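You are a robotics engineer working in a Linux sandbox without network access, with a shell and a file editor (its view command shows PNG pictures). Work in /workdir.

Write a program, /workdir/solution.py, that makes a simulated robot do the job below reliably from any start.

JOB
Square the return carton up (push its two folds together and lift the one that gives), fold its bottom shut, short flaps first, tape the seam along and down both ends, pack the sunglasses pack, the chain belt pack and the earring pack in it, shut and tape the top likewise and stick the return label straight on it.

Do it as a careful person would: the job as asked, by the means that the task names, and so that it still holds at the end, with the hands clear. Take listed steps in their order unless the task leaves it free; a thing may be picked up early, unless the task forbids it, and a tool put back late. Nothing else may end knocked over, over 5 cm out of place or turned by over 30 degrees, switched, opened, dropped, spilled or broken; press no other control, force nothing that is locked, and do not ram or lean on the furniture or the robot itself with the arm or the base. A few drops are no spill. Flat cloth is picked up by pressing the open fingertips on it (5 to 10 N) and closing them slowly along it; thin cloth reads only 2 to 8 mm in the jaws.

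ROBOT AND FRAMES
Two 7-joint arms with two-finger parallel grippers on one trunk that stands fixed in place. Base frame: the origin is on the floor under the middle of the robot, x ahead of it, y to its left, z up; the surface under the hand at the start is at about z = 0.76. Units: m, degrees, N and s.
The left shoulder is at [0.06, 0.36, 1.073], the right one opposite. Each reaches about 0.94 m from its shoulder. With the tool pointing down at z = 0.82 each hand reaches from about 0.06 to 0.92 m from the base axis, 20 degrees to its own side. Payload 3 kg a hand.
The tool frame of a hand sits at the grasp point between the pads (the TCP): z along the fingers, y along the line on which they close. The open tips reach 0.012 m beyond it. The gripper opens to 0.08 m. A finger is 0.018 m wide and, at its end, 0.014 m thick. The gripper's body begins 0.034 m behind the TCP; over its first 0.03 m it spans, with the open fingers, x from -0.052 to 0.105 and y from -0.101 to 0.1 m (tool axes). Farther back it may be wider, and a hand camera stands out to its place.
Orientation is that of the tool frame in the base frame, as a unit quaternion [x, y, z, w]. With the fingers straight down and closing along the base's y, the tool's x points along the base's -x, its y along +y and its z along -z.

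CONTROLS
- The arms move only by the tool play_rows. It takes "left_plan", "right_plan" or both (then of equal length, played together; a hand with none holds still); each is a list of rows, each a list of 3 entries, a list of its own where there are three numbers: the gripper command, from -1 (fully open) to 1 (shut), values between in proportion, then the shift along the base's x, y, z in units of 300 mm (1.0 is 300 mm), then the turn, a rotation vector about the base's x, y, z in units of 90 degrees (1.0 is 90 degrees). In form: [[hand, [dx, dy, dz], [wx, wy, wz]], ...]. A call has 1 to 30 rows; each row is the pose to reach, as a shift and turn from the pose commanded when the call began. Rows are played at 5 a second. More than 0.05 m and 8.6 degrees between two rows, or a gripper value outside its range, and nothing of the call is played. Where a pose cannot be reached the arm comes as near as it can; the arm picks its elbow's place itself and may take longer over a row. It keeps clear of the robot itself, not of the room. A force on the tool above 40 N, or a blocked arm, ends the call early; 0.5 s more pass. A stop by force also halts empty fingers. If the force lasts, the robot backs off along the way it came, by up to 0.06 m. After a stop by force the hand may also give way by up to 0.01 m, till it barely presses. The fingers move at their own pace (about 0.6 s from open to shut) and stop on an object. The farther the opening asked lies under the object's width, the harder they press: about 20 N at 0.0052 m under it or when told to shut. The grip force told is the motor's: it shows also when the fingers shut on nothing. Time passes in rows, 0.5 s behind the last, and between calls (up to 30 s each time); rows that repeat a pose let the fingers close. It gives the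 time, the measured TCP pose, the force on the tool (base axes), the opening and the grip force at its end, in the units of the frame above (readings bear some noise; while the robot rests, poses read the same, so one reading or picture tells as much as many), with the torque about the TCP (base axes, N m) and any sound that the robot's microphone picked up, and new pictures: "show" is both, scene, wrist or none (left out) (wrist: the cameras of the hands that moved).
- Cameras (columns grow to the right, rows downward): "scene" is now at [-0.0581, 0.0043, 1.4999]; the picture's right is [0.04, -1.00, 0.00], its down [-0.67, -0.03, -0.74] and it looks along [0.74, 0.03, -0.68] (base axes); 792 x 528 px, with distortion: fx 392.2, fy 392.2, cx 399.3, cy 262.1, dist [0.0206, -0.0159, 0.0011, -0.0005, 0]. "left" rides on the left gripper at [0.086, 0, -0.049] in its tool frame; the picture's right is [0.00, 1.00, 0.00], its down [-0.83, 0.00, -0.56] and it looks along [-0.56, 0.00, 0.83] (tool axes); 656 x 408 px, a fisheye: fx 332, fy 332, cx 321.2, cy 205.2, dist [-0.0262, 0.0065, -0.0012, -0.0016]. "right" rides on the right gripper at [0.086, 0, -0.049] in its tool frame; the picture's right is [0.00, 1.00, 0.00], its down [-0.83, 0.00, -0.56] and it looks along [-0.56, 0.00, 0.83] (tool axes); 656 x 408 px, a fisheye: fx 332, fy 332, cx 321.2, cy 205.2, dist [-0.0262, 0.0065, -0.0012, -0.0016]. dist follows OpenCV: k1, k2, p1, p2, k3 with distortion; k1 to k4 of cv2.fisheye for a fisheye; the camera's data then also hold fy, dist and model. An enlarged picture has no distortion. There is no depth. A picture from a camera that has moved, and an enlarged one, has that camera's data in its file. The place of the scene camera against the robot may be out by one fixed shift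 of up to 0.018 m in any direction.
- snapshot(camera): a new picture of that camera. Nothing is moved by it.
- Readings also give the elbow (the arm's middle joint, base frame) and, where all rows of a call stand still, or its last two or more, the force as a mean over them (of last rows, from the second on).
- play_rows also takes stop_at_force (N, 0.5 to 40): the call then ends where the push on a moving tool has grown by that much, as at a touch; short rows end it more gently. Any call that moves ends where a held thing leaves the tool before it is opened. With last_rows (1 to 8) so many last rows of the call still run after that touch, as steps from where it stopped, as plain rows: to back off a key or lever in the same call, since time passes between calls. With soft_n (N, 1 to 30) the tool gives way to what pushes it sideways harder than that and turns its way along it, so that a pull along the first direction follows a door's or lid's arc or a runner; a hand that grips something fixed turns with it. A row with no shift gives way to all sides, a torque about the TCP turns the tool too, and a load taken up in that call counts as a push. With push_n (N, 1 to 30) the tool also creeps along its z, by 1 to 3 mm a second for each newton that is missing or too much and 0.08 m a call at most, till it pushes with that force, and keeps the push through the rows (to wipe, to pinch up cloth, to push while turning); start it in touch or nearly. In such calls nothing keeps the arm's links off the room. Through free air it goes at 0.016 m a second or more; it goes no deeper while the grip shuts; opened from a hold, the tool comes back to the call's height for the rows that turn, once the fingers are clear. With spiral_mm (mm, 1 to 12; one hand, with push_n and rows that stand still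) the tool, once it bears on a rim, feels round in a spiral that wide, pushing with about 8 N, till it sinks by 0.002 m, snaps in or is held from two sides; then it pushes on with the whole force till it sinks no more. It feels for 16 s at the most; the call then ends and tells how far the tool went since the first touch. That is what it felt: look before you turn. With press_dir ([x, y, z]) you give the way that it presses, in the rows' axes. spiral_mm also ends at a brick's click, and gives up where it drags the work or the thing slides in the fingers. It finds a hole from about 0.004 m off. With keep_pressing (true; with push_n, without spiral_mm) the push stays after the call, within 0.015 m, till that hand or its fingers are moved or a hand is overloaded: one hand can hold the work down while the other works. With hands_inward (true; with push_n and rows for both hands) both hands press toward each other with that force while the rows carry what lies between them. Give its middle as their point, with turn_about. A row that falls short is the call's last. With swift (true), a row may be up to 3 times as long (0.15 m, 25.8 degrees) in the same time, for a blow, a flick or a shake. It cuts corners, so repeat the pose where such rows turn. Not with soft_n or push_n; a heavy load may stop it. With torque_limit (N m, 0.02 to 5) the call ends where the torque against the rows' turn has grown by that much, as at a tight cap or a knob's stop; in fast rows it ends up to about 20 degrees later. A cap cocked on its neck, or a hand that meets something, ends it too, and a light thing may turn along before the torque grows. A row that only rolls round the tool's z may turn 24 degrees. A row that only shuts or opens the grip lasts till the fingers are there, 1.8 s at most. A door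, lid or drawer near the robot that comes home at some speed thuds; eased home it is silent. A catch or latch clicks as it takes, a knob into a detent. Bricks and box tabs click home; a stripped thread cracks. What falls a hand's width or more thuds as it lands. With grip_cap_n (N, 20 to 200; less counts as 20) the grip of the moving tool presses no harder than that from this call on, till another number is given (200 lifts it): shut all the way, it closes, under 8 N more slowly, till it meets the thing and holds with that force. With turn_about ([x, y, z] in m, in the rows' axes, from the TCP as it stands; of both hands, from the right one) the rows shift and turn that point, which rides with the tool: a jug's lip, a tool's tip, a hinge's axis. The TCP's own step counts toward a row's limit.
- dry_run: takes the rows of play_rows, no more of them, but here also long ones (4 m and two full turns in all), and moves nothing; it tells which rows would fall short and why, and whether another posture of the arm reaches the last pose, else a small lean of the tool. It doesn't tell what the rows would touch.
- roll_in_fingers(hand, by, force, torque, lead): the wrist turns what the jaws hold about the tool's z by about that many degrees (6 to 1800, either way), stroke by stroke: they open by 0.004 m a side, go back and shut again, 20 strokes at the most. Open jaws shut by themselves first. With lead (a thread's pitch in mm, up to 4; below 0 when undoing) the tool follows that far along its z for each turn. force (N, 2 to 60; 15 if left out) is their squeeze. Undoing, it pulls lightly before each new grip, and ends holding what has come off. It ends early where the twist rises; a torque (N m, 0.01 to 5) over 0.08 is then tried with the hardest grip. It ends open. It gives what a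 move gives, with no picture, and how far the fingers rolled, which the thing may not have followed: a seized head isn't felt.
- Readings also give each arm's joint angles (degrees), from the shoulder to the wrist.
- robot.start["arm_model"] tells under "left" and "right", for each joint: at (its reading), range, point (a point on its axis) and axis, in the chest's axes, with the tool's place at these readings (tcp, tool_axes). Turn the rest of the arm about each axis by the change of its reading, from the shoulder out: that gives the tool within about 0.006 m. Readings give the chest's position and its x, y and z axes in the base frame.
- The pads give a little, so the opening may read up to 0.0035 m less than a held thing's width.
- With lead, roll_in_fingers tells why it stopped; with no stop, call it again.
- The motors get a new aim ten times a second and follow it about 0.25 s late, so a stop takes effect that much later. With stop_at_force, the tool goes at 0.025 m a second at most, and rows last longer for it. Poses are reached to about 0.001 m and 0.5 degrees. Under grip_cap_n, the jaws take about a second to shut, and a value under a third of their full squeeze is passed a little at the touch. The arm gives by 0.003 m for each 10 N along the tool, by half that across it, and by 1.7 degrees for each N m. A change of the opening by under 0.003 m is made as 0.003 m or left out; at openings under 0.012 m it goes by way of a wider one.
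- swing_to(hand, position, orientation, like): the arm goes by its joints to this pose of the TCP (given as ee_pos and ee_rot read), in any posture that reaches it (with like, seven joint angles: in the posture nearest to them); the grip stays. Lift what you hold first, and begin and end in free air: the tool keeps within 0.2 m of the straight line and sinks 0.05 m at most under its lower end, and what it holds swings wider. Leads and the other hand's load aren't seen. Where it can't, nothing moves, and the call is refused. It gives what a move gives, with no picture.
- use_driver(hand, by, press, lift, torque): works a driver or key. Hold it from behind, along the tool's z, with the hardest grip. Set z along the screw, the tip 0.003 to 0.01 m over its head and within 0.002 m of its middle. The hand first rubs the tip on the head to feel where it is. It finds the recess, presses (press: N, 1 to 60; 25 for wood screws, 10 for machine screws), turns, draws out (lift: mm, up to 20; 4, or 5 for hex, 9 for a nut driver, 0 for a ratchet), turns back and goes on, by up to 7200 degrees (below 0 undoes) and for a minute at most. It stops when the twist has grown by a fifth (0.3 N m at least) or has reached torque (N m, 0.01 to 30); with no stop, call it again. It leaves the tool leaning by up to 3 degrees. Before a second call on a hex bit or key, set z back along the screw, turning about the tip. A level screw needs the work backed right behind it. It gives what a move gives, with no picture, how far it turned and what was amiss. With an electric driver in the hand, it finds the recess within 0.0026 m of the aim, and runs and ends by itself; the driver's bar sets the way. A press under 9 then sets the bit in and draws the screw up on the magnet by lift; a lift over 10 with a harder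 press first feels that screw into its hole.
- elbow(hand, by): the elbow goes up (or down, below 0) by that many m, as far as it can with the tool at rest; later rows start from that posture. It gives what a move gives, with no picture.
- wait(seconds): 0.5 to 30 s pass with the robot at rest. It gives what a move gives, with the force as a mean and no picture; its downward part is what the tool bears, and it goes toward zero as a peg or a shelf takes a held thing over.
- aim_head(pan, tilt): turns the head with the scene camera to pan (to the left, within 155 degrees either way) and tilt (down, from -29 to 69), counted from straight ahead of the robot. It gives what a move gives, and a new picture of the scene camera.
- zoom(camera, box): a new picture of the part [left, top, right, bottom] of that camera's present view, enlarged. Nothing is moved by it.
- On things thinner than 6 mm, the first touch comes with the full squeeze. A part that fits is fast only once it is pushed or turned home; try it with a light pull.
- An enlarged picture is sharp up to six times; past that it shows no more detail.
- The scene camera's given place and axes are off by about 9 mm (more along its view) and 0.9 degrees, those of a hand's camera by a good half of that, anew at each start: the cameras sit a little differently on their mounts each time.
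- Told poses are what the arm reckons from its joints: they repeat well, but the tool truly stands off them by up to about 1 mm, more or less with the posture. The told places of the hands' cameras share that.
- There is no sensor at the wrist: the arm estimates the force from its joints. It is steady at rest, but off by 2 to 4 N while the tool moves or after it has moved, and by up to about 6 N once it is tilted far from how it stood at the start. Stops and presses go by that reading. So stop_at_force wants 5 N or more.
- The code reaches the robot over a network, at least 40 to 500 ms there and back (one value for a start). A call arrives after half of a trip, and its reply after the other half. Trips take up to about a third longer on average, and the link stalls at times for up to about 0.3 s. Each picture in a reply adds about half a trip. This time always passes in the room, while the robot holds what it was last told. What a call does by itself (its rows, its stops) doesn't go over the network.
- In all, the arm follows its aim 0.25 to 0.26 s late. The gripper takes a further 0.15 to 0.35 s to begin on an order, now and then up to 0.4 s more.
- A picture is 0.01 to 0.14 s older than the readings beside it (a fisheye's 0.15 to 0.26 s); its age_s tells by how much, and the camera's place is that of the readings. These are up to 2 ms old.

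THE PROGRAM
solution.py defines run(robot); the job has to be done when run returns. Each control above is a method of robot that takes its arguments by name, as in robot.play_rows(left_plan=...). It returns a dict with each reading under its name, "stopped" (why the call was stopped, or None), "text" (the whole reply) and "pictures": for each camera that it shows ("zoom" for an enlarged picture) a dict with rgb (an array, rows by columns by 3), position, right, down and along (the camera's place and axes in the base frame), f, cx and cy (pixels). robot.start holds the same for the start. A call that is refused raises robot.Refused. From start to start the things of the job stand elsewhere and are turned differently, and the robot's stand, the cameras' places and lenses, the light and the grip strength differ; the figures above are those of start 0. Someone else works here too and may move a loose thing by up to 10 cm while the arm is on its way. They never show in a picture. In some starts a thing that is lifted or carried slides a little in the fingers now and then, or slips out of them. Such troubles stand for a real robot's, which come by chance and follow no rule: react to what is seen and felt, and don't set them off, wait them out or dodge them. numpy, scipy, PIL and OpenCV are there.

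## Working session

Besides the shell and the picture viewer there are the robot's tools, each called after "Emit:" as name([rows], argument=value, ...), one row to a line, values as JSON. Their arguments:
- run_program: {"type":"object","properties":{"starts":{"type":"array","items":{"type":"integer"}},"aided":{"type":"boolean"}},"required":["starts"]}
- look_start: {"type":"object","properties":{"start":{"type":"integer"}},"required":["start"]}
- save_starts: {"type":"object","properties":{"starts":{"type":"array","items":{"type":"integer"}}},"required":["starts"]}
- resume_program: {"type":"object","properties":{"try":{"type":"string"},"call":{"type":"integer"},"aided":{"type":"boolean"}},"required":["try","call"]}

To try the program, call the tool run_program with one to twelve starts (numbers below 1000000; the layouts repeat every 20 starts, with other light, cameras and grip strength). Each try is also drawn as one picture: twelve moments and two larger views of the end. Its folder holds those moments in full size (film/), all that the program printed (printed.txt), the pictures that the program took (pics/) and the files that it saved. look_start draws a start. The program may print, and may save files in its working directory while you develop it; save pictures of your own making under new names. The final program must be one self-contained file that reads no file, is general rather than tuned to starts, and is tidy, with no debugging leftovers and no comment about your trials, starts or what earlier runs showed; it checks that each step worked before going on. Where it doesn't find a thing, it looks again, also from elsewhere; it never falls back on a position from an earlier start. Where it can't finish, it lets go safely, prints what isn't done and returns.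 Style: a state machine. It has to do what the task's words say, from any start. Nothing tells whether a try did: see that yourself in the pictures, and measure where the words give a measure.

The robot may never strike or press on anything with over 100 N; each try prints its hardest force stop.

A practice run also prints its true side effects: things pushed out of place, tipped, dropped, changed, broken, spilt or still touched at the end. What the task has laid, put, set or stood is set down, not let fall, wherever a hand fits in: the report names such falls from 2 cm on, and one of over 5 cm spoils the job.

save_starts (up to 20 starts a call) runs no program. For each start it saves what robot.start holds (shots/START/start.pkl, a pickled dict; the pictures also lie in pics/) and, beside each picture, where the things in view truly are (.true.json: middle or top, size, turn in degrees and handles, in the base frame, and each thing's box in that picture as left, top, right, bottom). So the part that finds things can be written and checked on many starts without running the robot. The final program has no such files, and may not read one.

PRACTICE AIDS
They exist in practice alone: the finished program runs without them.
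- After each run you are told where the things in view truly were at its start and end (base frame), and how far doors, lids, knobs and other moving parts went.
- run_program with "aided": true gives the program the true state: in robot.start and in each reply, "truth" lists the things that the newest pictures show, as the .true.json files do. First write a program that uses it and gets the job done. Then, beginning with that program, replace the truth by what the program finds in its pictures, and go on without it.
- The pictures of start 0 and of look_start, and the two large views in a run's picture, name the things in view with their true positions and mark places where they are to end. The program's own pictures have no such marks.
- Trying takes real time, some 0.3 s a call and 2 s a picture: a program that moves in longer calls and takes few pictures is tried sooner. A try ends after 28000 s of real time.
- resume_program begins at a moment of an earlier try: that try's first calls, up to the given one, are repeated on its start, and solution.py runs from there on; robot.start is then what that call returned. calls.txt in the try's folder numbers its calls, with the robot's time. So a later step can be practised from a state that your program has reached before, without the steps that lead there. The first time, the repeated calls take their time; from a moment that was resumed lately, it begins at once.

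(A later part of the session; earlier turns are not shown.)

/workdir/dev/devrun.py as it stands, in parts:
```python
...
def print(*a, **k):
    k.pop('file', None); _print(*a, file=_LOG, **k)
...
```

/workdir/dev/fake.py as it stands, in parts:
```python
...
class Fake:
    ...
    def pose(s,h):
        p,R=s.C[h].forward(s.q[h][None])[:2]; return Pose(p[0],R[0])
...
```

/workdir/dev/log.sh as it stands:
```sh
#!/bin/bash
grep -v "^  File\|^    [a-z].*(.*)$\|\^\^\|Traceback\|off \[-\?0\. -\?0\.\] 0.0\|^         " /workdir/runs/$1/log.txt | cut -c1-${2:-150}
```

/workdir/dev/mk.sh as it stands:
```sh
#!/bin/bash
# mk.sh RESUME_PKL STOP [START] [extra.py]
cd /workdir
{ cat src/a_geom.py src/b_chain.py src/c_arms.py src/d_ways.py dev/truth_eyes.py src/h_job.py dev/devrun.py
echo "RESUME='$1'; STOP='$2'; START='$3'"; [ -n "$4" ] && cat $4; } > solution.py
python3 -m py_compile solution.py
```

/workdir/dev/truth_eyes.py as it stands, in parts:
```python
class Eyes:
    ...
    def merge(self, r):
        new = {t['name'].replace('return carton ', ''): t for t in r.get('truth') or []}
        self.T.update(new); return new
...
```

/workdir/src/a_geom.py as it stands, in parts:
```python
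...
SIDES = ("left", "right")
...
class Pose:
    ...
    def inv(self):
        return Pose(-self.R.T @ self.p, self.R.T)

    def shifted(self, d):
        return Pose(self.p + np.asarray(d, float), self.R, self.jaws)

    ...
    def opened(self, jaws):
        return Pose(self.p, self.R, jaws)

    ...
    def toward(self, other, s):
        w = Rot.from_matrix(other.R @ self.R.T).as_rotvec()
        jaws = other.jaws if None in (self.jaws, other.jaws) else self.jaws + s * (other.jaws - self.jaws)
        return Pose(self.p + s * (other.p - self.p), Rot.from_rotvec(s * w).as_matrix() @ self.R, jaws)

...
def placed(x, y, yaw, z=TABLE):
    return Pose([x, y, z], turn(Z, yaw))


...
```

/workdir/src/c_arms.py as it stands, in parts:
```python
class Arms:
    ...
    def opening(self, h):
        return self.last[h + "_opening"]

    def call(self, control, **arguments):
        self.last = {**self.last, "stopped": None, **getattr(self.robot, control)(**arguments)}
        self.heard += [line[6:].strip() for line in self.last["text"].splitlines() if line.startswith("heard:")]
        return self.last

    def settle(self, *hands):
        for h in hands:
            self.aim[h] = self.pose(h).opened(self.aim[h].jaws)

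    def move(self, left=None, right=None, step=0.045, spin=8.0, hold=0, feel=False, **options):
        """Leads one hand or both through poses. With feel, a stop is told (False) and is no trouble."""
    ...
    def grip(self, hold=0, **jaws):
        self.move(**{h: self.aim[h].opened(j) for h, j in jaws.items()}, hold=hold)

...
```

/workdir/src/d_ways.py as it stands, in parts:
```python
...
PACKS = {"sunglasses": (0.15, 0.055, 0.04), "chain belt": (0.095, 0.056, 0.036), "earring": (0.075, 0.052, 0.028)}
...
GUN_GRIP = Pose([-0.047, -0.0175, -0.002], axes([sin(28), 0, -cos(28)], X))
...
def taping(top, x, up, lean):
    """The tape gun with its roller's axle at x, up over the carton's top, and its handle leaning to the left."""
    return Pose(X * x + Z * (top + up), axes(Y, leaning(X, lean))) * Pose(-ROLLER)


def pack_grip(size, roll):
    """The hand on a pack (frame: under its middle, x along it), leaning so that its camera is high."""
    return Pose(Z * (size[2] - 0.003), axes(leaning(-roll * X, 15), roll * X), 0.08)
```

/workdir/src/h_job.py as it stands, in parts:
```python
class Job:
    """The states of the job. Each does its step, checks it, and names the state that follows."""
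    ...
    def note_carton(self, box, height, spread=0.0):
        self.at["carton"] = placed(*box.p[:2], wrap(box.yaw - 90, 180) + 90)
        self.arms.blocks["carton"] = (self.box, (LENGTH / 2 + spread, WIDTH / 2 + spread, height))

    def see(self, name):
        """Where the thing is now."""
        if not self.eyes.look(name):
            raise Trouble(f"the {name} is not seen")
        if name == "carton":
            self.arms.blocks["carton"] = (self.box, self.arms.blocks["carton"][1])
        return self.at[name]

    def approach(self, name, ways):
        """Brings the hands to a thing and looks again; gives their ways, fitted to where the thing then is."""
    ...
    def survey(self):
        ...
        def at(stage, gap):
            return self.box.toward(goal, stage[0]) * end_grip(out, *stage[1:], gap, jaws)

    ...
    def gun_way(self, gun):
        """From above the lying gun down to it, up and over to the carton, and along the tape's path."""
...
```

```bash
cd /workdir; cat > dev/ex.py <<'EOF'
RECORD = False
def exp(self):
    arms = self.arms; self.survey(); pk = 'chain belt'; held = {}
    def take(h):
        name = 'gun' if h == 'right' else pk
        self.at[name] = self.at[name]
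        def ways():
            if h == 'right': g = [(self.at['gun'] * GUN_GRIP).opened(0.05)]
            else: g = [self.at[pk] * pack_grip(PACKS[pk], r) for r in (1, -1)]
            return {h: [[a.shifted(Z * 0.1), a] for a in g]}
        self.see(name); g = self.approach(name, ways)[h][1]
        arms.move(**{h: g}, step=0.015, hold=1); arms.grip(**{h: 0}, hold=3)
        held[h] = arms.aim[h].shifted(Z * 0.07); arms.move(**{h: held[h]}, step=0.02); print('took', h, arms.last['time'], arms.opening(h))
    def offs():
        T = self.eyes.merge(arms.call('snapshot', camera='right')); o = ''
        for h, k in (('right', 'blue tape gun'), ('left', pk + ' pack')):
            if k in T: o += f" {h} {np.round(arms.pose(h).inv() * T[k]['centre'] * 1000)} yaw {T[k]['yaw']} tilt {T[k]['tilt']}"
        return o
    take('right'); take('left'); k = 0
    while arms.last['time'] < 330:
        if k % 5 == 0: print(arms.last['time'], offs())
        k += 1
        try: arms.move(**{h: [held[h].shifted(d) for d in (-X * 0.1, -X * 0.1 + Z * 0.05, Z * 0.05, 0 * Z) * 2] for h in SIDES}, step=0.02)
        except Trouble as e:
            print('LOST', arms.last['time'], e, offs()); arms.settle(*SIDES); arms.call('wait', seconds=0.5)
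            for h in SIDES:
                if arms.opening(h) < 0.01: print(h, offs()); take(h)
Job.exp = exp
EOF
dev/mk.sh "" label exp dev/ex.py
```

```text
(no output)
```

Emit:
run_program(starts=[0,4,13], aided=true)

```text
start 0: the program ran to its end; ended at 336 s after 111 calls; force stops 0; side effects: return gun is still touched; return belt is still touched; picture: runs/048_start0/film.png
truly, at the start (base frame, m): return carton middle [0.703, -0.091, 0.762], turned -103.0 degrees; sunglasses pack middle [0.819, 0.085, 0.78], turned -98.0 degrees; return carton inside top [0.66, -0.081, 0.843], turned -103.0 degrees; chain belt pack middle [0.629, 0.132, 0.778], turned 46.0 degrees; earring pack middle [0.68, 0.278, 0.774], turned 38.0 degrees; return label middle [0.787, 0.259, 0.835], turned -93.0 degrees; return carton back bottom flap middle [0.577, -0.226, 0.771], turned to 0.0 degrees (shut 90.0, open 0.0); return carton right bottom flap middle [0.574, -0.256, 0.765], turned to -0.0 degrees (shut 90.0, open 0.0); return carton back wall middle [0.666, -0.247, 0.771], turned to 178.0 degrees (shut 90.0, open 0.0); return carton front bottom flap middle [0.614, -0.07, 0.762], turned to 0.0 degrees (shut 90.0, open 0.0); return carton left bottom flap middle [0.625, -0.042, 0.768], turned to 0.0 degrees (shut 90.0, open 0.0); return carton left wall middle [0.71, -0.062, 0.768], turned to 2.0 degrees (shut 90.0, open 0.0); return carton back top flap middle [0.755, -0.268, 0.771], turned to 0.0 degrees (shut 90.0, open 0.0); return carton front top flap middle [0.792, -0.112, 0.762], turned to 0.0 degrees (shut 90.0, open 0.0); return carton left top flap middle [0.795, -0.082, 0.768], turned to 0.0 degrees (shut 90.0, open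 0.0)
truly, at the end (base frame, m): return carton middle [0.703, -0.091, 0.762], turned -103.0 degrees; sunglasses pack middle [0.819, 0.085, 0.78], turned -98.0 degrees; return carton inside top [0.66, -0.081, 0.843], turned -103.0 degrees; chain belt pack middle [0.629, 0.132, 0.835], turned 46.0 degrees; earring pack middle [0.68, 0.278, 0.774], turned 38.0 degrees; return label middle [0.787, 0.259, 0.835], turned -93.0 degrees; blue tape gun middle [0.763, -0.501, 0.858], turned 15.0 degrees; return carton left bottom flap middle [0.625, -0.042, 0.768], turned to 0.0 degrees (shut 90.0, open 0.0); return carton front bottom flap middle [0.614, -0.07, 0.762], turned to 0.0 degrees (shut 90.0, open 0.0); return carton left wall middle [0.71, -0.062, 0.768], turned to 2.0 degrees (shut 90.0, open 0.0); label feeder middle [0.813, 0.258, 0.797], turned -93.0 degrees; return carton right wall middle [0.659, -0.276, 0.765], turned to 2.0 degrees (shut 90.0, open 0.0); return carton back top flap middle [0.755, -0.268, 0.771], turned to 0.0 degrees (shut 90.0, open 0.0); return carton left top flap middle [0.795, -0.082, 0.768], turned to 0.0 degrees (shut 90.0, open 0.0); return carton back wall middle [0.666, -0.247, 0.771], turned to 178.0 degrees (shut 90.0, open 0.0); return carton front top flap middle [0.792, -0.112, 0.762], turned to 0.0 degrees (shut 90.0, open 0.0)
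truly, parts that move: return carton back bottom flap turns from 90 (shut) to 0 (open) degrees: 0 at the start, 0 to 0 on the way, 0 at the end; return carton right bottom flap turns from 90 (shut) to 0 (open) degrees: -0 at the start, -0 to -0 on the way, -0 at the end; return carton back wall turns from 90 (shut) to 0 (open) degrees: 178 at the start, 178 to 178 on the way, 178 at the end; return carton front bottom flap turns from 90 (shut) to 0 (open) degrees: 0 at the start, 0 to 0 on the way, 0 at the end; return carton left bottom flap turns from 90 (shut) to 0 (open) degrees: 0 at the start, 0 to 0 on the way, 0 at the end; return carton left wall turns from 90 (shut) to 0 (open) degrees: 2 at the start, 2 to 2 on the way, 2 at the end; return carton back top flap turns from 90 (shut) to 0 (open) degrees: 0 at the start, 0 to 0 on the way, 0 at the end; return carton front top flap turns from 90 (shut) to 0 (open) degrees: 0 at the start, 0 to 0 on the way, 0 at the end

start 4: the program ran to its end; ended at 333 s after 111 calls; force stops 0; side effects: return gun is still touched; return belt is still touched; return belt was dropped, not set down; chain belt pack was let fall 8 cm into its place; picture: runs/048_start4/film.png
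truly, at the start (base frame, m): return carton middle [0.576, -0.169, 0.762], turned -93.0 degrees; sunglasses pack middle [0.717, 0.073, 0.78], turned -89.0 degrees; return carton inside top [0.531, -0.167, 0.843], turned -93.0 degrees; chain belt pack middle [0.533, 0.075, 0.778], turned 137.0 degrees; earring pack middle [0.537, 0.192, 0.774], turned -92.0 degrees; return label middle [0.673, 0.253, 0.835], turned -119.0 degrees; return carton back wall middle [0.567, -0.329, 0.771], turned to 178.0 degrees (shut 90.0, open 0.0); return carton back top flap middle [0.659, -0.334, 0.771], turned to 0.0 degrees (shut 90.0, open 0.0); return carton back bottom flap middle [0.476, -0.324, 0.771], turned to 0.0 degrees (shut 90.0, open 0.0); return carton right bottom flap middle [0.478, -0.354, 0.765], turned to -0.0 degrees (shut 90.0, open 0.0); return carton front top flap middle [0.667, -0.174, 0.762], turned to 0.0 degrees (shut 90.0, open 0.0); return carton left wall middle [0.577, -0.139, 0.768], turned to 2.0 degrees (shut 90.0, open 0.0); blue tape gun middle [0.654, -0.563, 0.789], turned 19.0 degrees; return carton front bottom flap middle [0.484, -0.164, 0.762], turned to 0.0 degrees (shut 90.0, open 0.0); return carton left top flap middle [0.664, -0.144, 0.768], turned to 0.0 degrees (shut 90.0, open 0.0); return carton left bottom flap middle [0.49, -0.135, 0.768], turned to 0.0 degrees (shut 90.0, open 0.0)
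truly, at the end (base frame, m): return carton middle [0.576, -0.169, 0.762], turned -93.0 degrees; sunglasses pack middle [0.717, 0.073, 0.78], turned -89.0 degrees; return carton inside top [0.531, -0.167, 0.843], turned -93.0 degrees; chain belt pack middle [0.477, 0.077, 0.848], turned 132.0 degrees; earring pack middle [0.537, 0.192, 0.774], turned -92.0 degrees; return label middle [0.673, 0.253, 0.835], turned -119.0 degrees; blue tape gun middle [0.654, -0.564, 0.858], turned 19.0 degrees; return carton left bottom flap middle [0.49, -0.135, 0.768], turned to 0.0 degrees (shut 90.0, open 0.0); return carton left wall middle [0.577, -0.139, 0.768], turned to 2.0 degrees (shut 90.0, open 0.0); return carton right wall middle [0.566, -0.359, 0.765], turned to 2.0 degrees (shut 90.0, open 0.0); return carton front bottom flap middle [0.484, -0.164, 0.762], turned to 0.0 degrees (shut 90.0, open 0.0); return carton back top flap middle [0.659, -0.334, 0.771], turned to 0.0 degrees (shut 90.0, open 0.0); label feeder middle [0.695, 0.241, 0.797], turned -119.0 degrees; return carton back wall middle [0.567, -0.329, 0.771], turned to 178.0 degrees (shut 90.0, open 0.0); return carton right bottom flap middle [0.478, -0.354, 0.765], turned to -0.0 degrees (shut 90.0, open 0.0); return carton left top flap middle [0.664, -0.144, 0.768], turned to 0.0 degrees (shut 90.0, open 0.0)
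truly, parts that move: return carton back wall turns from 90 (shut) to 0 (open) degrees: 178 at the start, 178 to 178 on the way, 178 at the end; return carton back top flap turns from 90 (shut) to 0 (open) degrees: 0 at the start, 0 to 0 on the way, 0 at the end; return carton back bottom flap turns from 90 (shut) to 0 (open) degrees: 0 at the start, 0 to 0 on the way, 0 at the end; return carton right bottom flap turns from 90 (shut) to 0 (open) degrees: -0 at the start, -0 to -0 on the way, -0 at the end; return carton front top flap turns from 90 (shut) to 0 (open) degrees: 0 at the start, 0 to 0 on the way, 0 at the end; return carton left wall turns from 90 (shut) to 0 (open) degrees: 2 at the start, 2 to 2 on the way, 2 at the end; return carton front bottom flap turns from 90 (shut) to 0 (open) degrees: 0 at the start, 0 to 0 on the way, 0 at the end; return carton left top flap turns from 90 (shut) to 0 (open) degrees: 0 at the start, 0 to 0 on the way, 0 at the end

start 13: the program ran to its end; ended at 334 s after 110 calls; force stops 0; side effects: return gun is still touched; return belt is still touched; picture: runs/048_start13/film.png
truly, at the start (base frame, m): return carton middle [0.584, -0.11, 0.762], turned -84.0 degrees; sunglasses pack middle [0.659, 0.131, 0.78], turned -66.0 degrees; return carton inside top [0.54, -0.115, 0.843], turned -84.0 degrees; chain belt pack middle [0.461, 0.1, 0.778], turned -126.0 degrees; earring pack middle [0.448, 0.212, 0.774], turned -75.0 degrees; return label middle [0.639, 0.268, 0.835], turned -80.0 degrees; return carton back wall middle [0.602, -0.269, 0.771], turned to 178.0 degrees (shut 90.0, open 0.0); return carton back top flap middle [0.693, -0.259, 0.771], turned to 0.0 degrees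 (shut 90.0, open 0.0); return carton back bottom flap middle [0.511, -0.279, 0.771], turned to 0.0 degrees (shut 90.0, open 0.0); label feeder middle [0.665, 0.272, 0.797], turned -80.0 degrees; return carton right bottom flap middle [0.518, -0.308, 0.765], turned to -0.0 degrees (shut 90.0, open 0.0); blue tape gun middle [0.598, -0.523, 0.789], turned 14.0 degrees; leaflet middle [0.87, -0.15, 0.893], turned -90.0 degrees; return carton front top flap middle [0.675, -0.1, 0.762], turned to 0.0 degrees (shut 90.0, open 0.0); return carton left wall middle [0.581, -0.08, 0.768], turned to 2.0 degrees (shut 90.0, open 0.0); return carton front bottom flap middle [0.493, -0.12, 0.762], turned to 0.0 degrees (shut 90.0, open 0.0)
truly, at the end (base frame, m): return carton middle [0.584, -0.11, 0.762], turned -84.0 degrees; sunglasses pack middle [0.659, 0.131, 0.78], turned -66.0 degrees; return carton inside top [0.54, -0.115, 0.843], turned -84.0 degrees; chain belt pack middle [0.461, 0.101, 0.848], turned -126.0 degrees; earring pack middle [0.448, 0.212, 0.774], turned -75.0 degrees; return label middle [0.639, 0.268, 0.835], turned -80.0 degrees; blue tape gun middle [0.597, -0.523, 0.858], turned 14.0 degrees; return carton left bottom flap middle [0.494, -0.09, 0.768], turned to 0.0 degrees (shut 90.0, open 0.0); return carton left wall middle [0.581, -0.08, 0.768], turned to 2.0 degrees (shut 90.0, open 0.0); return carton front bottom flap middle [0.493, -0.12, 0.762], turned to 0.0 degrees (shut 90.0, open 0.0); return carton right bottom flap middle [0.518, -0.308, 0.765], turned to -0.0 degrees (shut 90.0, open 0.0); label feeder middle [0.665, 0.272, 0.797], turned -80.0 degrees; return carton left top flap middle [0.668, -0.07, 0.768], turned to 0.0 degrees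 (shut 90.0, open 0.0); return carton back bottom flap middle [0.511, -0.279, 0.771], turned to 0.0 degrees (shut 90.0, open 0.0); return carton back wall middle [0.602, -0.269, 0.771], turned to 178.0 degrees (shut 90.0, open 0.0); return carton front top flap middle [0.675, -0.1, 0.762], turned to 0.0 degrees (shut 90.0, open 0.0)
truly, parts that move: return carton back wall turns from 90 (shut) to 0 (open) degrees: 178 at the start, 178 to 178 on the way, 178 at the end; return carton back top flap turns from 90 (shut) to 0 (open) degrees: 0 at the start, 0 to 0 on the way, 0 at the end; return carton back bottom flap turns from 90 (shut) to 0 (open) degrees: 0 at the start, 0 to 0 on the way, 0 at the end; return carton right bottom flap turns from 90 (shut) to 0 (open) degrees: -0 at the start, -0 to -0 on the way, -0 at the end; return carton front top flap turns from 90 (shut) to 0 (open) degrees: 0 at the start, 0 to 0 on the way, 0 at the end; return carton left wall turns from 90 (shut) to 0 (open) degrees: 2 at the start, 2 to 2 on the way, 2 at the end; return carton front bottom flap turns from 90 (shut) to 0 (open) degrees: 0 at the start, 0 to 0 on the way, 0 at the end; return carton left top flap turns from 90 (shut) to 0 (open) degrees: 0 at the start, 0 to 0 on the way, 0 at the end
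```

```bash
cd /workdir; for s in 0 4 13; do echo "## $s"; dev/log.sh 048_start$s 130 | grep -v "see "; done
```

```text
## 0
== exp call 0 t=0.0 rt=0
    not seen gun
    not seen gun
took right 19.4 0.0221
took left 30.4 0.0548
30.4  right [ 42. -18.  20.] yaw 15.0 tilt 1 left [-4.  0. 14.] yaw 46.0 tilt 0
70.7  right [ 41. -18.  21.] yaw 15.0 tilt 1 left [-5.  0. 18.] yaw 46.0 tilt 0
110.7  right [ 42. -18.  21.] yaw 15.0 tilt 1 left [-4. -0. 18.] yaw 46.0 tilt 0
150.9  right [ 42. -18.  22.] yaw 15.0 tilt 1 left [-5.  0. 18.] yaw 46.0 tilt 0
190.9  right [ 41. -18.  21.] yaw 15.0 tilt 1 left [-5. -0. 18.] yaw 46.0 tilt 0
231.5  right [ 41. -18.  22.] yaw 15.0 tilt 1 left [-5.  0. 17.] yaw 46.0 tilt 0
271.5  right [ 41. -18.  21.] yaw 15.0 tilt 1 left [-6. -0. 22.] yaw 46.0 tilt 0
311.6  right [ 42. -19.  22.] yaw 15.0 tilt 1 left [-7. -0. 28.] yaw 46.0 tilt 1
## 4
== exp call 0 t=0.0 rt=0
    not seen gun
    not seen gun
took right 25.0 0.022
took left 37.0 0.0549
37.0  right [ 43. -17.  21.] yaw 19.0 tilt 2 left [-3.  0. 15.] yaw 137.0 tilt 0
79.4  right [ 43. -17.  20.] yaw 19.0 tilt 2 left [-4. -0. 18.] yaw 137.0 tilt 0
121.6  right [ 43. -17.  20.] yaw 19.0 tilt 2 left [-5.  0. 19.] yaw 137.0 tilt 0
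163.7  right [ 42. -17.  20.] yaw 19.0 tilt 2 left [-6.  0. 27.] yaw 137.0 tilt 1
206.0  right [ 42. -17.  20.] yaw 19.0 tilt 2 left [-6.  0. 26.] yaw 137.0 tilt 1
248.1  right [ 42. -17.  21.] yaw 19.0 tilt 2 left [-7. -0. 26.] yaw 137.0 tilt 1
LOST 276.9 stopped in row 12 (left hand): the held thing left the tool; the commanded pose is now the measured one  right [ 41. -1
left  right [ 43. -17.  20.] yaw 19.0 tilt 2 left [-25.  12. 133.] yaw 132.0 tilt 0
took left 290.3 0.0549
298.6  right [ 41. -17.  21.] yaw 19.0 tilt 2 left [-4.  0. 15.] yaw 132.0 tilt 0
## 13
== exp call 0 t=0.0 rt=0
    not seen gun
    not seen gun
took right 26.7 0.0221
took left 37.7 0.0527
37.7  right [ 43. -18.  19.] yaw 15.0 tilt 2 left [-4.  1. 15.] yaw -126.0 tilt 0
78.7  right [ 44. -18.  18.] yaw 14.0 tilt 3 left [-3.  1. 15.] yaw -126.0 tilt 0
119.9  right [ 43. -17.  19.] yaw 14.0 tilt 3 left [-4.  1. 14.] yaw -126.0 tilt 0
161.0  right [ 42. -18.  19.] yaw 14.0 tilt 2 left [-4.  1. 15.] yaw -126.0 tilt 0
201.9  right [ 42. -18.  19.] yaw 14.0 tilt 2 left [-4.  1. 15.] yaw -126.0 tilt 0
242.9  right [ 42. -18.  20.] yaw 14.0 tilt 2 left [-3.  1. 15.] yaw -126.0 tilt 0
284.0  right [ 42. -17.  20.] yaw 14.0 tilt 2 left [-3.  1. 14.] yaw -126.0 tilt 0
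324.9  right [ 41. -18.  20.] yaw 14.0 tilt 2 left [-3.  0. 14.] yaw -126.0 tilt 0
```

```bash
cd /workdir; cat > dev/ex.py <<'EOF'
RECORD = False
def exp(self):
    arms = self.arms; self.survey(); fy = self.at['flat carton'].p[1]
    self.note_carton(placed(*self.place, 112), 0.01); self.end = 'top'
    grip = self.approach("gun", lambda: {"right": [self.gun_way(self.at["gun"])]})["right"][1]
    arms.move(right=grip, step=0.015, hold=1); arms.grip(right=0, hold=3)
    way = self.gun_way(self.at["gun"])
    lean = -20 if fy > -0.18 else -55
    end = self.box * taping(0.06, -0.15, 0, lean) * GUN_GRIP
    if -0.2 < fy < -0.18: end = way[3].toward(way[4], 0.3)
    arms.move(right=[way[2], way[3], end], step=0.03, spin=8); k = 0
    def offs():
        T = self.eyes.merge(arms.call('snapshot', camera='right')).get('blue tape gun'); G = arms.pose('right') * GUN_GRIP.inv()
        return f"{arms.last['time']} g={(G.R.T @ -Z).round(1)} o={arms.opening('right') * 1000:.1f} " + (f"off {np.round(G.inv() * T['centre'] * 1000)} tilt {T['tilt']}" if T else '')
    while arms.last['time'] < 330:
        if k % 3 == 0: print(offs())
        k += 1
        try: arms.move(right=[end.shifted(d) for d in (-Y * 0.06, -Y * 0.06 + Z * 0.03, Z * 0.03, 0 * Z) * 3], step=0.02)
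        except Trouble as e: print('LOST', offs()); return
Job.exp = exp
EOF
dev/mk.sh "" label exp dev/ex.py
```

```text
(no output)
```

Emit:
run_program(starts=[0,4,13], aided=true)

```text
start 0: the program ran to its end; ended at 333 s after 77 calls; force stops 0; side effects: return gun is still touched; picture: runs/049_start0/film.png
truly, at the start (base frame, m): return carton middle [0.703, -0.091, 0.762], turned -103.0 degrees; sunglasses pack middle [0.819, 0.085, 0.78], turned -98.0 degrees; return carton inside top [0.66, -0.081, 0.843], turned -103.0 degrees; chain belt pack middle [0.629, 0.132, 0.778], turned 46.0 degrees; earring pack middle [0.68, 0.278, 0.774], turned 38.0 degrees; return label middle [0.787, 0.259, 0.835], turned -93.0 degrees; return carton back bottom flap middle [0.577, -0.226, 0.771], turned to 0.0 degrees (shut 90.0, open 0.0); return carton right bottom flap middle [0.574, -0.256, 0.765], turned to -0.0 degrees (shut 90.0, open 0.0); return carton back wall middle [0.666, -0.247, 0.771], turned to 178.0 degrees (shut 90.0, open 0.0); return carton front bottom flap middle [0.614, -0.07, 0.762], turned to 0.0 degrees (shut 90.0, open 0.0); return carton left bottom flap middle [0.625, -0.042, 0.768], turned to 0.0 degrees (shut 90.0, open 0.0); return carton left wall middle [0.71, -0.062, 0.768], turned to 2.0 degrees (shut 90.0, open 0.0); return carton back top flap middle [0.755, -0.268, 0.771], turned to 0.0 degrees (shut 90.0, open 0.0); return carton front top flap middle [0.792, -0.112, 0.762], turned to 0.0 degrees (shut 90.0, open 0.0); return carton left top flap middle [0.795, -0.082, 0.768], turned to 0.0 degrees (shut 90.0, open 0.0)
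truly, at the end (base frame, m): return carton middle [0.703, -0.091, 0.762], turned -103.0 degrees; sunglasses pack middle [0.819, 0.085, 0.78], turned -98.0 degrees; return carton inside top [0.66, -0.081, 0.843], turned -103.0 degrees; chain belt pack middle [0.629, 0.132, 0.778], turned 46.0 degrees; earring pack middle [0.68, 0.278, 0.774], turned 38.0 degrees; return label middle [0.787, 0.259, 0.835], turned -93.0 degrees; blue tape gun middle [0.732, -0.346, 0.933], turned 117.0 degrees; return carton right top flap middle [0.744, -0.296, 0.765], turned to -0.0 degrees (shut 90.0, open 0.0); return carton back top flap middle [0.755, -0.268, 0.771], turned to 0.0 degrees (shut 90.0, open 0.0); return carton back wall middle [0.666, -0.247, 0.771], turned to 178.0 degrees (shut 90.0, open 0.0); return carton back bottom flap middle [0.577, -0.226, 0.771], turned to 0.0 degrees (shut 90.0, open 0.0); return carton front top flap middle [0.792, -0.112, 0.762], turned to 0.0 degrees (shut 90.0, open 0.0); return carton left top flap middle [0.795, -0.082, 0.768], turned to 0.0 degrees (shut 90.0, open 0.0); return carton left wall middle [0.71, -0.062, 0.768], turned to 2.0 degrees (shut 90.0, open 0.0); leaflet middle [1.02, -0.15, 0.893], turned -90.0 degrees; return carton front bottom flap middle [0.614, -0.07, 0.762], turned to 0.0 degrees (shut 90.0, open 0.0)
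truly, parts that move: return carton back bottom flap turns from 90 (shut) to 0 (open) degrees: 0 at the start, 0 to 0 on the way, 0 at the end; return carton right bottom flap turns from 90 (shut) to 0 (open) degrees: -0 at the start, -0 to -0 on the way, -0 at the end; return carton back wall turns from 90 (shut) to 0 (open) degrees: 178 at the start, 178 to 178 on the way, 178 at the end; return carton front bottom flap turns from 90 (shut) to 0 (open) degrees: 0 at the start, 0 to 0 on the way, 0 at the end; return carton left bottom flap turns from 90 (shut) to 0 (open) degrees: 0 at the start, 0 to 0 on the way, 0 at the end; return carton left wall turns from 90 (shut) to 0 (open) degrees: 2 at the start, 2 to 2 on the way, 2 at the end; return carton back top flap turns from 90 (shut) to 0 (open) degrees: 0 at the start, 0 to 0 on the way, 0 at the end; return carton front top flap turns from 90 (shut) to 0 (open) degrees: 0 at the start, 0 to 0 on the way, 0 at the end

start 4: the program ran to its end; ended at 334 s after 75 calls; force stops 0; side effects: return gun is still touched; picture: runs/049_start4/film.png
truly, at the start (base frame, m): return carton middle [0.576, -0.169, 0.762], turned -93.0 degrees; sunglasses pack middle [0.717, 0.073, 0.78], turned -89.0 degrees; return carton inside top [0.531, -0.167, 0.843], turned -93.0 degrees; chain belt pack middle [0.533, 0.075, 0.778], turned 137.0 degrees; earring pack middle [0.537, 0.192, 0.774], turned -92.0 degrees; return label middle [0.673, 0.253, 0.835], turned -119.0 degrees; return carton back wall middle [0.567, -0.329, 0.771], turned to 178.0 degrees (shut 90.0, open 0.0); return carton back top flap middle [0.659, -0.334, 0.771], turned to 0.0 degrees (shut 90.0, open 0.0);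 return carton back bottom flap middle [0.476, -0.324, 0.771], turned to 0.0 degrees (shut 90.0, open 0.0); return carton right bottom flap middle [0.478, -0.354, 0.765], turned to -0.0 degrees (shut 90.0, open 0.0); return carton front top flap middle [0.667, -0.174, 0.762], turned to 0.0 degrees (shut 90.0, open 0.0); return carton left wall middle [0.577, -0.139, 0.768], turned to 2.0 degrees (shut 90.0, open 0.0); blue tape gun middle [0.654, -0.563, 0.789], turned 19.0 degrees; return carton front bottom flap middle [0.484, -0.164, 0.762], turned to 0.0 degrees (shut 90.0, open 0.0); return carton left top flap middle [0.664, -0.144, 0.768], turned to 0.0 degrees (shut 90.0, open 0.0); return carton left bottom flap middle [0.49, -0.135, 0.768], turned to 0.0 degrees (shut 90.0, open 0.0)
truly, at the end (base frame, m): return carton middle [0.479, -0.144, 0.764], turned -72.0 degrees; sunglasses pack middle [0.717, 0.073, 0.78], turned -89.0 degrees; return carton inside top [0.437, -0.159, 0.845], turned -72.0 degrees; chain belt pack middle [0.533, 0.075, 0.778], turned 137.0 degrees; earring pack middle [0.537, 0.192, 0.774], turned -92.0 degrees; return label middle [0.673, 0.253, 0.835], turned -119.0 degrees; blue tape gun middle [0.654, -0.432, 0.841], turned 112.0 degrees; return carton back top flap middle [0.616, -0.267, 0.77], turned to 0.4 degrees (shut 90.0, open 0.0); return carton back wall middle [0.529, -0.296, 0.77], turned to 178.0 degrees (shut 90.0, open 0.0); return carton back bottom flap middle [0.442, -0.324, 0.77], turned to 0.2 degrees (shut 90.0, open 0.0); leaflet middle [0.92, -0.2, 0.893], turned -90.0 degrees; return carton front top flap middle [0.566, -0.115, 0.764], turned to 0.2 degrees (shut 90.0, open 0.0)
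truly, parts that move: return carton back wall turns from 90 (shut) to 0 (open) degrees: 178 at the start, 178 to 178 on the way, 178 at the end; return carton back top flap turns from 90 (shut) to 0 (open) degrees: 0 at the start, 0 to 0.4 on the way, 0.4 at the end; return carton back bottom flap turns from 90 (shut) to 0 (open) degrees: 0 at the start, 0 to 0.2 on the way, 0.2 at the end; return carton right bottom flap turns from 90 (shut) to 0 (open) degrees: -0 at the start, -0 to 0.1 on the way, 0.1 at the end; return carton front top flap turns from 90 (shut) to 0 (open) degrees: 0 at the start, 0 to 0.2 on the way, 0.2 at the end; return carton left wall turns from 90 (shut) to 0 (open) degrees: 2 at the start, 2 to 2 on the way, 2 at the end; return carton front bottom flap turns from 90 (shut) to 0 (open) degrees: 0 at the start, 0 to 0 on the way, 0 at the end; return carton left top flap turns from 90 (shut) to 0 (open) degrees: 0 at the start, 0 to 0.2 on the way, 0.2 at the end

start 13: the program ran to its end; ended at 333 s after 76 calls; force stops 0; side effects: return gun is still touched; picture: runs/049_start13/film.png
truly, at the start (base frame, m): return carton middle [0.584, -0.11, 0.762], turned -84.0 degrees; sunglasses pack middle [0.659, 0.131, 0.78], turned -66.0 degrees; return carton inside top [0.54, -0.115, 0.843], turned -84.0 degrees; chain belt pack middle [0.461, 0.1, 0.778], turned -126.0 degrees; earring pack middle [0.448, 0.212, 0.774], turned -75.0 degrees; return label middle [0.639, 0.268, 0.835], turned -80.0 degrees; return carton back wall middle [0.602, -0.269, 0.771], turned to 178.0 degrees (shut 90.0, open 0.0); return carton back top flap middle [0.693, -0.259, 0.771], turned to 0.0 degrees (shut 90.0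, open 0.0); return carton back bottom flap middle [0.511, -0.279, 0.771], turned to 0.0 degrees (shut 90.0, open 0.0); label feeder middle [0.665, 0.272, 0.797], turned -80.0 degrees; return carton right bottom flap middle [0.518, -0.308, 0.765], turned to -0.0 degrees (shut 90.0, open 0.0); blue tape gun middle [0.598, -0.523, 0.789], turned 14.0 degrees; leaflet middle [0.87, -0.15, 0.893], turned -90.0 degrees; return carton front top flap middle [0.675, -0.1, 0.762], turned to 0.0 degrees (shut 90.0, open 0.0); return carton left wall middle [0.581, -0.08, 0.768], turned to 2.0 degrees (shut 90.0, open 0.0); return carton front bottom flap middle [0.493, -0.12, 0.762], turned to 0.0 degrees (shut 90.0, open 0.0)
truly, at the end (base frame, m): return carton middle [0.584, -0.11, 0.762], turned -84.0 degrees; sunglasses pack middle [0.659, 0.131, 0.78], turned -66.0 degrees; return carton inside top [0.54, -0.115, 0.843], turned -84.0 degrees; chain belt pack middle [0.461, 0.1, 0.778], turned -126.0 degrees; earring pack middle [0.448, 0.212, 0.774], turned -75.0 degrees; return label middle [0.639, 0.268, 0.835], turned -80.0 degrees; blue tape gun middle [0.654, -0.451, 0.947], turned 86.0 degrees; return carton right wall middle [0.605, -0.299, 0.765], turned to 2.0 degrees (shut 90.0, open 0.0); return carton back wall middle [0.602, -0.269, 0.771], turned to 178.0 degrees (shut 90.0, open 0.0); return carton back top flap middle [0.693, -0.259, 0.771], turned to 0.0 degrees (shut 90.0, open 0.0); return carton back bottom flap middle [0.511, -0.279, 0.771], turned to 0.0 degrees (shut 90.0, open 0.0); leaflet middle [0.87, -0.15, 0.893], turned -90.0 degrees; return carton front top flap middle [0.675, -0.1, 0.762], turned to 0.0 degrees (shut 90.0, open 0.0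)
truly, parts that move: return carton back wall turns from 90 (shut) to 0 (open) degrees: 178 at the start, 178 to 178 on the way, 178 at the end; return carton back top flap turns from 90 (shut) to 0 (open) degrees: 0 at the start, 0 to 0 on the way, 0 at the end; return carton back bottom flap turns from 90 (shut) to 0 (open) degrees: 0 at the start, 0 to 0 on the way, 0 at the end; return carton right bottom flap turns from 90 (shut) to 0 (open) degrees: -0 at the start, -0 to -0 on the way, -0 at the end; return carton front top flap turns from 90 (shut) to 0 (open) degrees: 0 at the start, 0 to 0 on the way, 0 at the end; return carton left wall turns from 90 (shut) to 0 (open) degrees: 2 at the start, 2 to 2 on the way, 2 at the end; return carton front bottom flap turns from 90 (shut) to 0 (open) degrees: 0 at the start, 0 to 0 on the way, 0 at the end; return carton left top flap turns from 90 (shut) to 0 (open) degrees: 0 at the start, 0 to 0 on the way, 0 at the end
```

```bash
cd /workdir; for s in 0 4 13; do echo "## $s"; dev/log.sh 049_start$s 130 | grep -v "see "; done
```

```text
## 0
== exp call 0 t=0.0 rt=0
    not seen gun
22.9 g=[0.9 0.4 0. ] o=22.1 off [ 1. -1. -2.] tilt 89
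43.7 g=[ 0.9  0.3 -0. ] o=22.1 off [ 0. -2. -1.] tilt 88
64.5 g=[ 0.9  0.3 -0. ] o=22.1 off [-0. -1. -1.] tilt 88
85.1 g=[ 0.9  0.3 -0. ] o=22.1 off [-0. -1. -1.] tilt 88
105.8 g=[ 0.9  0.3 -0. ] o=22.1 off [ 0. -1. -1.] tilt 88
126.5 g=[ 0.9  0.3 -0. ] o=22.1 off [ 0. -1. -1.] tilt 88
147.2 g=[ 0.9  0.3 -0. ] o=22.1 off [ 0. -2. -1.] tilt 88
167.8 g=[ 0.9  0.3 -0. ] o=22.1 off [ 1. -1. -0.] tilt 88
188.6 g=[ 0.9  0.3 -0. ] o=22.1 off [ 0. -0. -1.] tilt 88
209.2 g=[ 0.9  0.3 -0. ] o=22.1 off [ 0. -1. -1.] tilt 88
229.8 g=[ 0.9  0.3 -0. ] o=22.1 off [ 1. -1. -1.] tilt 88
250.5 g=[ 0.9  0.3 -0. ] o=22.1 off [ 0. -1. -1.] tilt 88
271.2 g=[ 0.9  0.3 -0. ] o=22.1 off [ 1. -1. -1.] tilt 88
291.9 g=[ 0.9  0.3 -0. ] o=22.1 off [ 0. -1. -0.] tilt 88
312.7 g=[ 0.9  0.3 -0. ] o=22.1 off [ 0. -1. -1.] tilt 88
## 4
== exp call 0 t=0.0 rt=0
    not seen gun
25.3 g=[0.6 0.8 0. ] o=22.0 off [-0.  0. -1.] tilt 89
46.8 g=[ 0.6  0.8 -0. ] o=22.0 off [ 1.  0. -2.] tilt 89
68.4 g=[0.6 0.8 0. ] o=22.0 off [-0. -0. -1.] tilt 89
89.8 g=[ 0.6  0.8 -0. ] o=22.0 off [ 0.  0. -1.] tilt 89
111.3 g=[ 0.6  0.8 -0. ] o=22.0 off [ 1.  1. -2.] tilt 89
132.7 g=[ 0.6  0.8 -0. ] o=22.0 off [-0. -0. -1.] tilt 89
154.2 g=[0.6 0.8 0. ] o=23.9 off [ 48. -11.  28.] tilt 82
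175.7 g=[0.5 0.8 0. ] o=23.4 off [45. -7. 24.] tilt 85
197.1 g=[0.5 0.8 0. ] o=23.1 off [44. -7. 25.] tilt 84
218.6 g=[0.5 0.8 0. ] o=23.1 off [44. -6. 21.] tilt 85
240.1 g=[0.6 0.8 0. ] o=23.1 off [44. -7. 20.] tilt 86
261.5 g=[0.6 0.8 0. ] o=22.4 off [44. -2. 18.] tilt 87
283.0 g=[0.6 0.8 0. ] o=22.2 off [46. -1. 14.] tilt 88
304.4 g=[0.5 0.8 0. ] o=22.4 off [51. -3.  7.] tilt 90
325.9 g=[0.5 0.8 0. ] o=22.4 off [50. -3.  4.] tilt 90
## 13
== exp call 0 t=0.0 rt=0
    not seen gun
22.6 g=[ 0.1  0.9 -0.4] o=22.1 off [ 0. -1. -0.] tilt 66
43.8 g=[ 0.1  0.9 -0.4] o=22.1 off [-0. -0. -1.] tilt 66
65.0 g=[ 0.1  0.9 -0.4] o=22.1 off [ 0. -1. -1.] tilt 66
86.2 g=[ 0.1  0.9 -0.4] o=22.1 off [-0. -1. -0.] tilt 66
107.2 g=[ 0.1  0.9 -0.4] o=22.1 off [ 1. -1. -0.] tilt 66
128.2 g=[ 0.1  0.9 -0.4] o=22.1 off [ 0. -1. -1.] tilt 66
149.2 g=[ 0.1  0.9 -0.4] o=22.1 off [ 0. -0. -0.] tilt 66
170.3 g=[ 0.1  0.9 -0.4] o=22.1 off [-0. -1. -1.] tilt 66
191.3 g=[ 0.1  0.9 -0.4] o=22.1 off [-0. -0. -1.] tilt 66
212.5 g=[ 0.1  0.9 -0.4] o=22.1 off [-0. -1. -1.] tilt 66
233.6 g=[ 0.1  0.9 -0.4] o=22.1 off [-1. -1. -0.] tilt 66
254.6 g=[ 0.1  0.9 -0.4] o=22.1 off [-1. -0. -1.] tilt 66
275.8 g=[ 0.1  0.9 -0.4] o=22.1 off [-1. -1. -1.] tilt 66
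296.9 g=[ 0.1  0.9 -0.4] o=22.1 off [-0. -1. -0.] tilt 66
318.2 g=[ 0.1  0.9 -0.4] o=22.1 off [-0.  0. -0.] tilt 66
```

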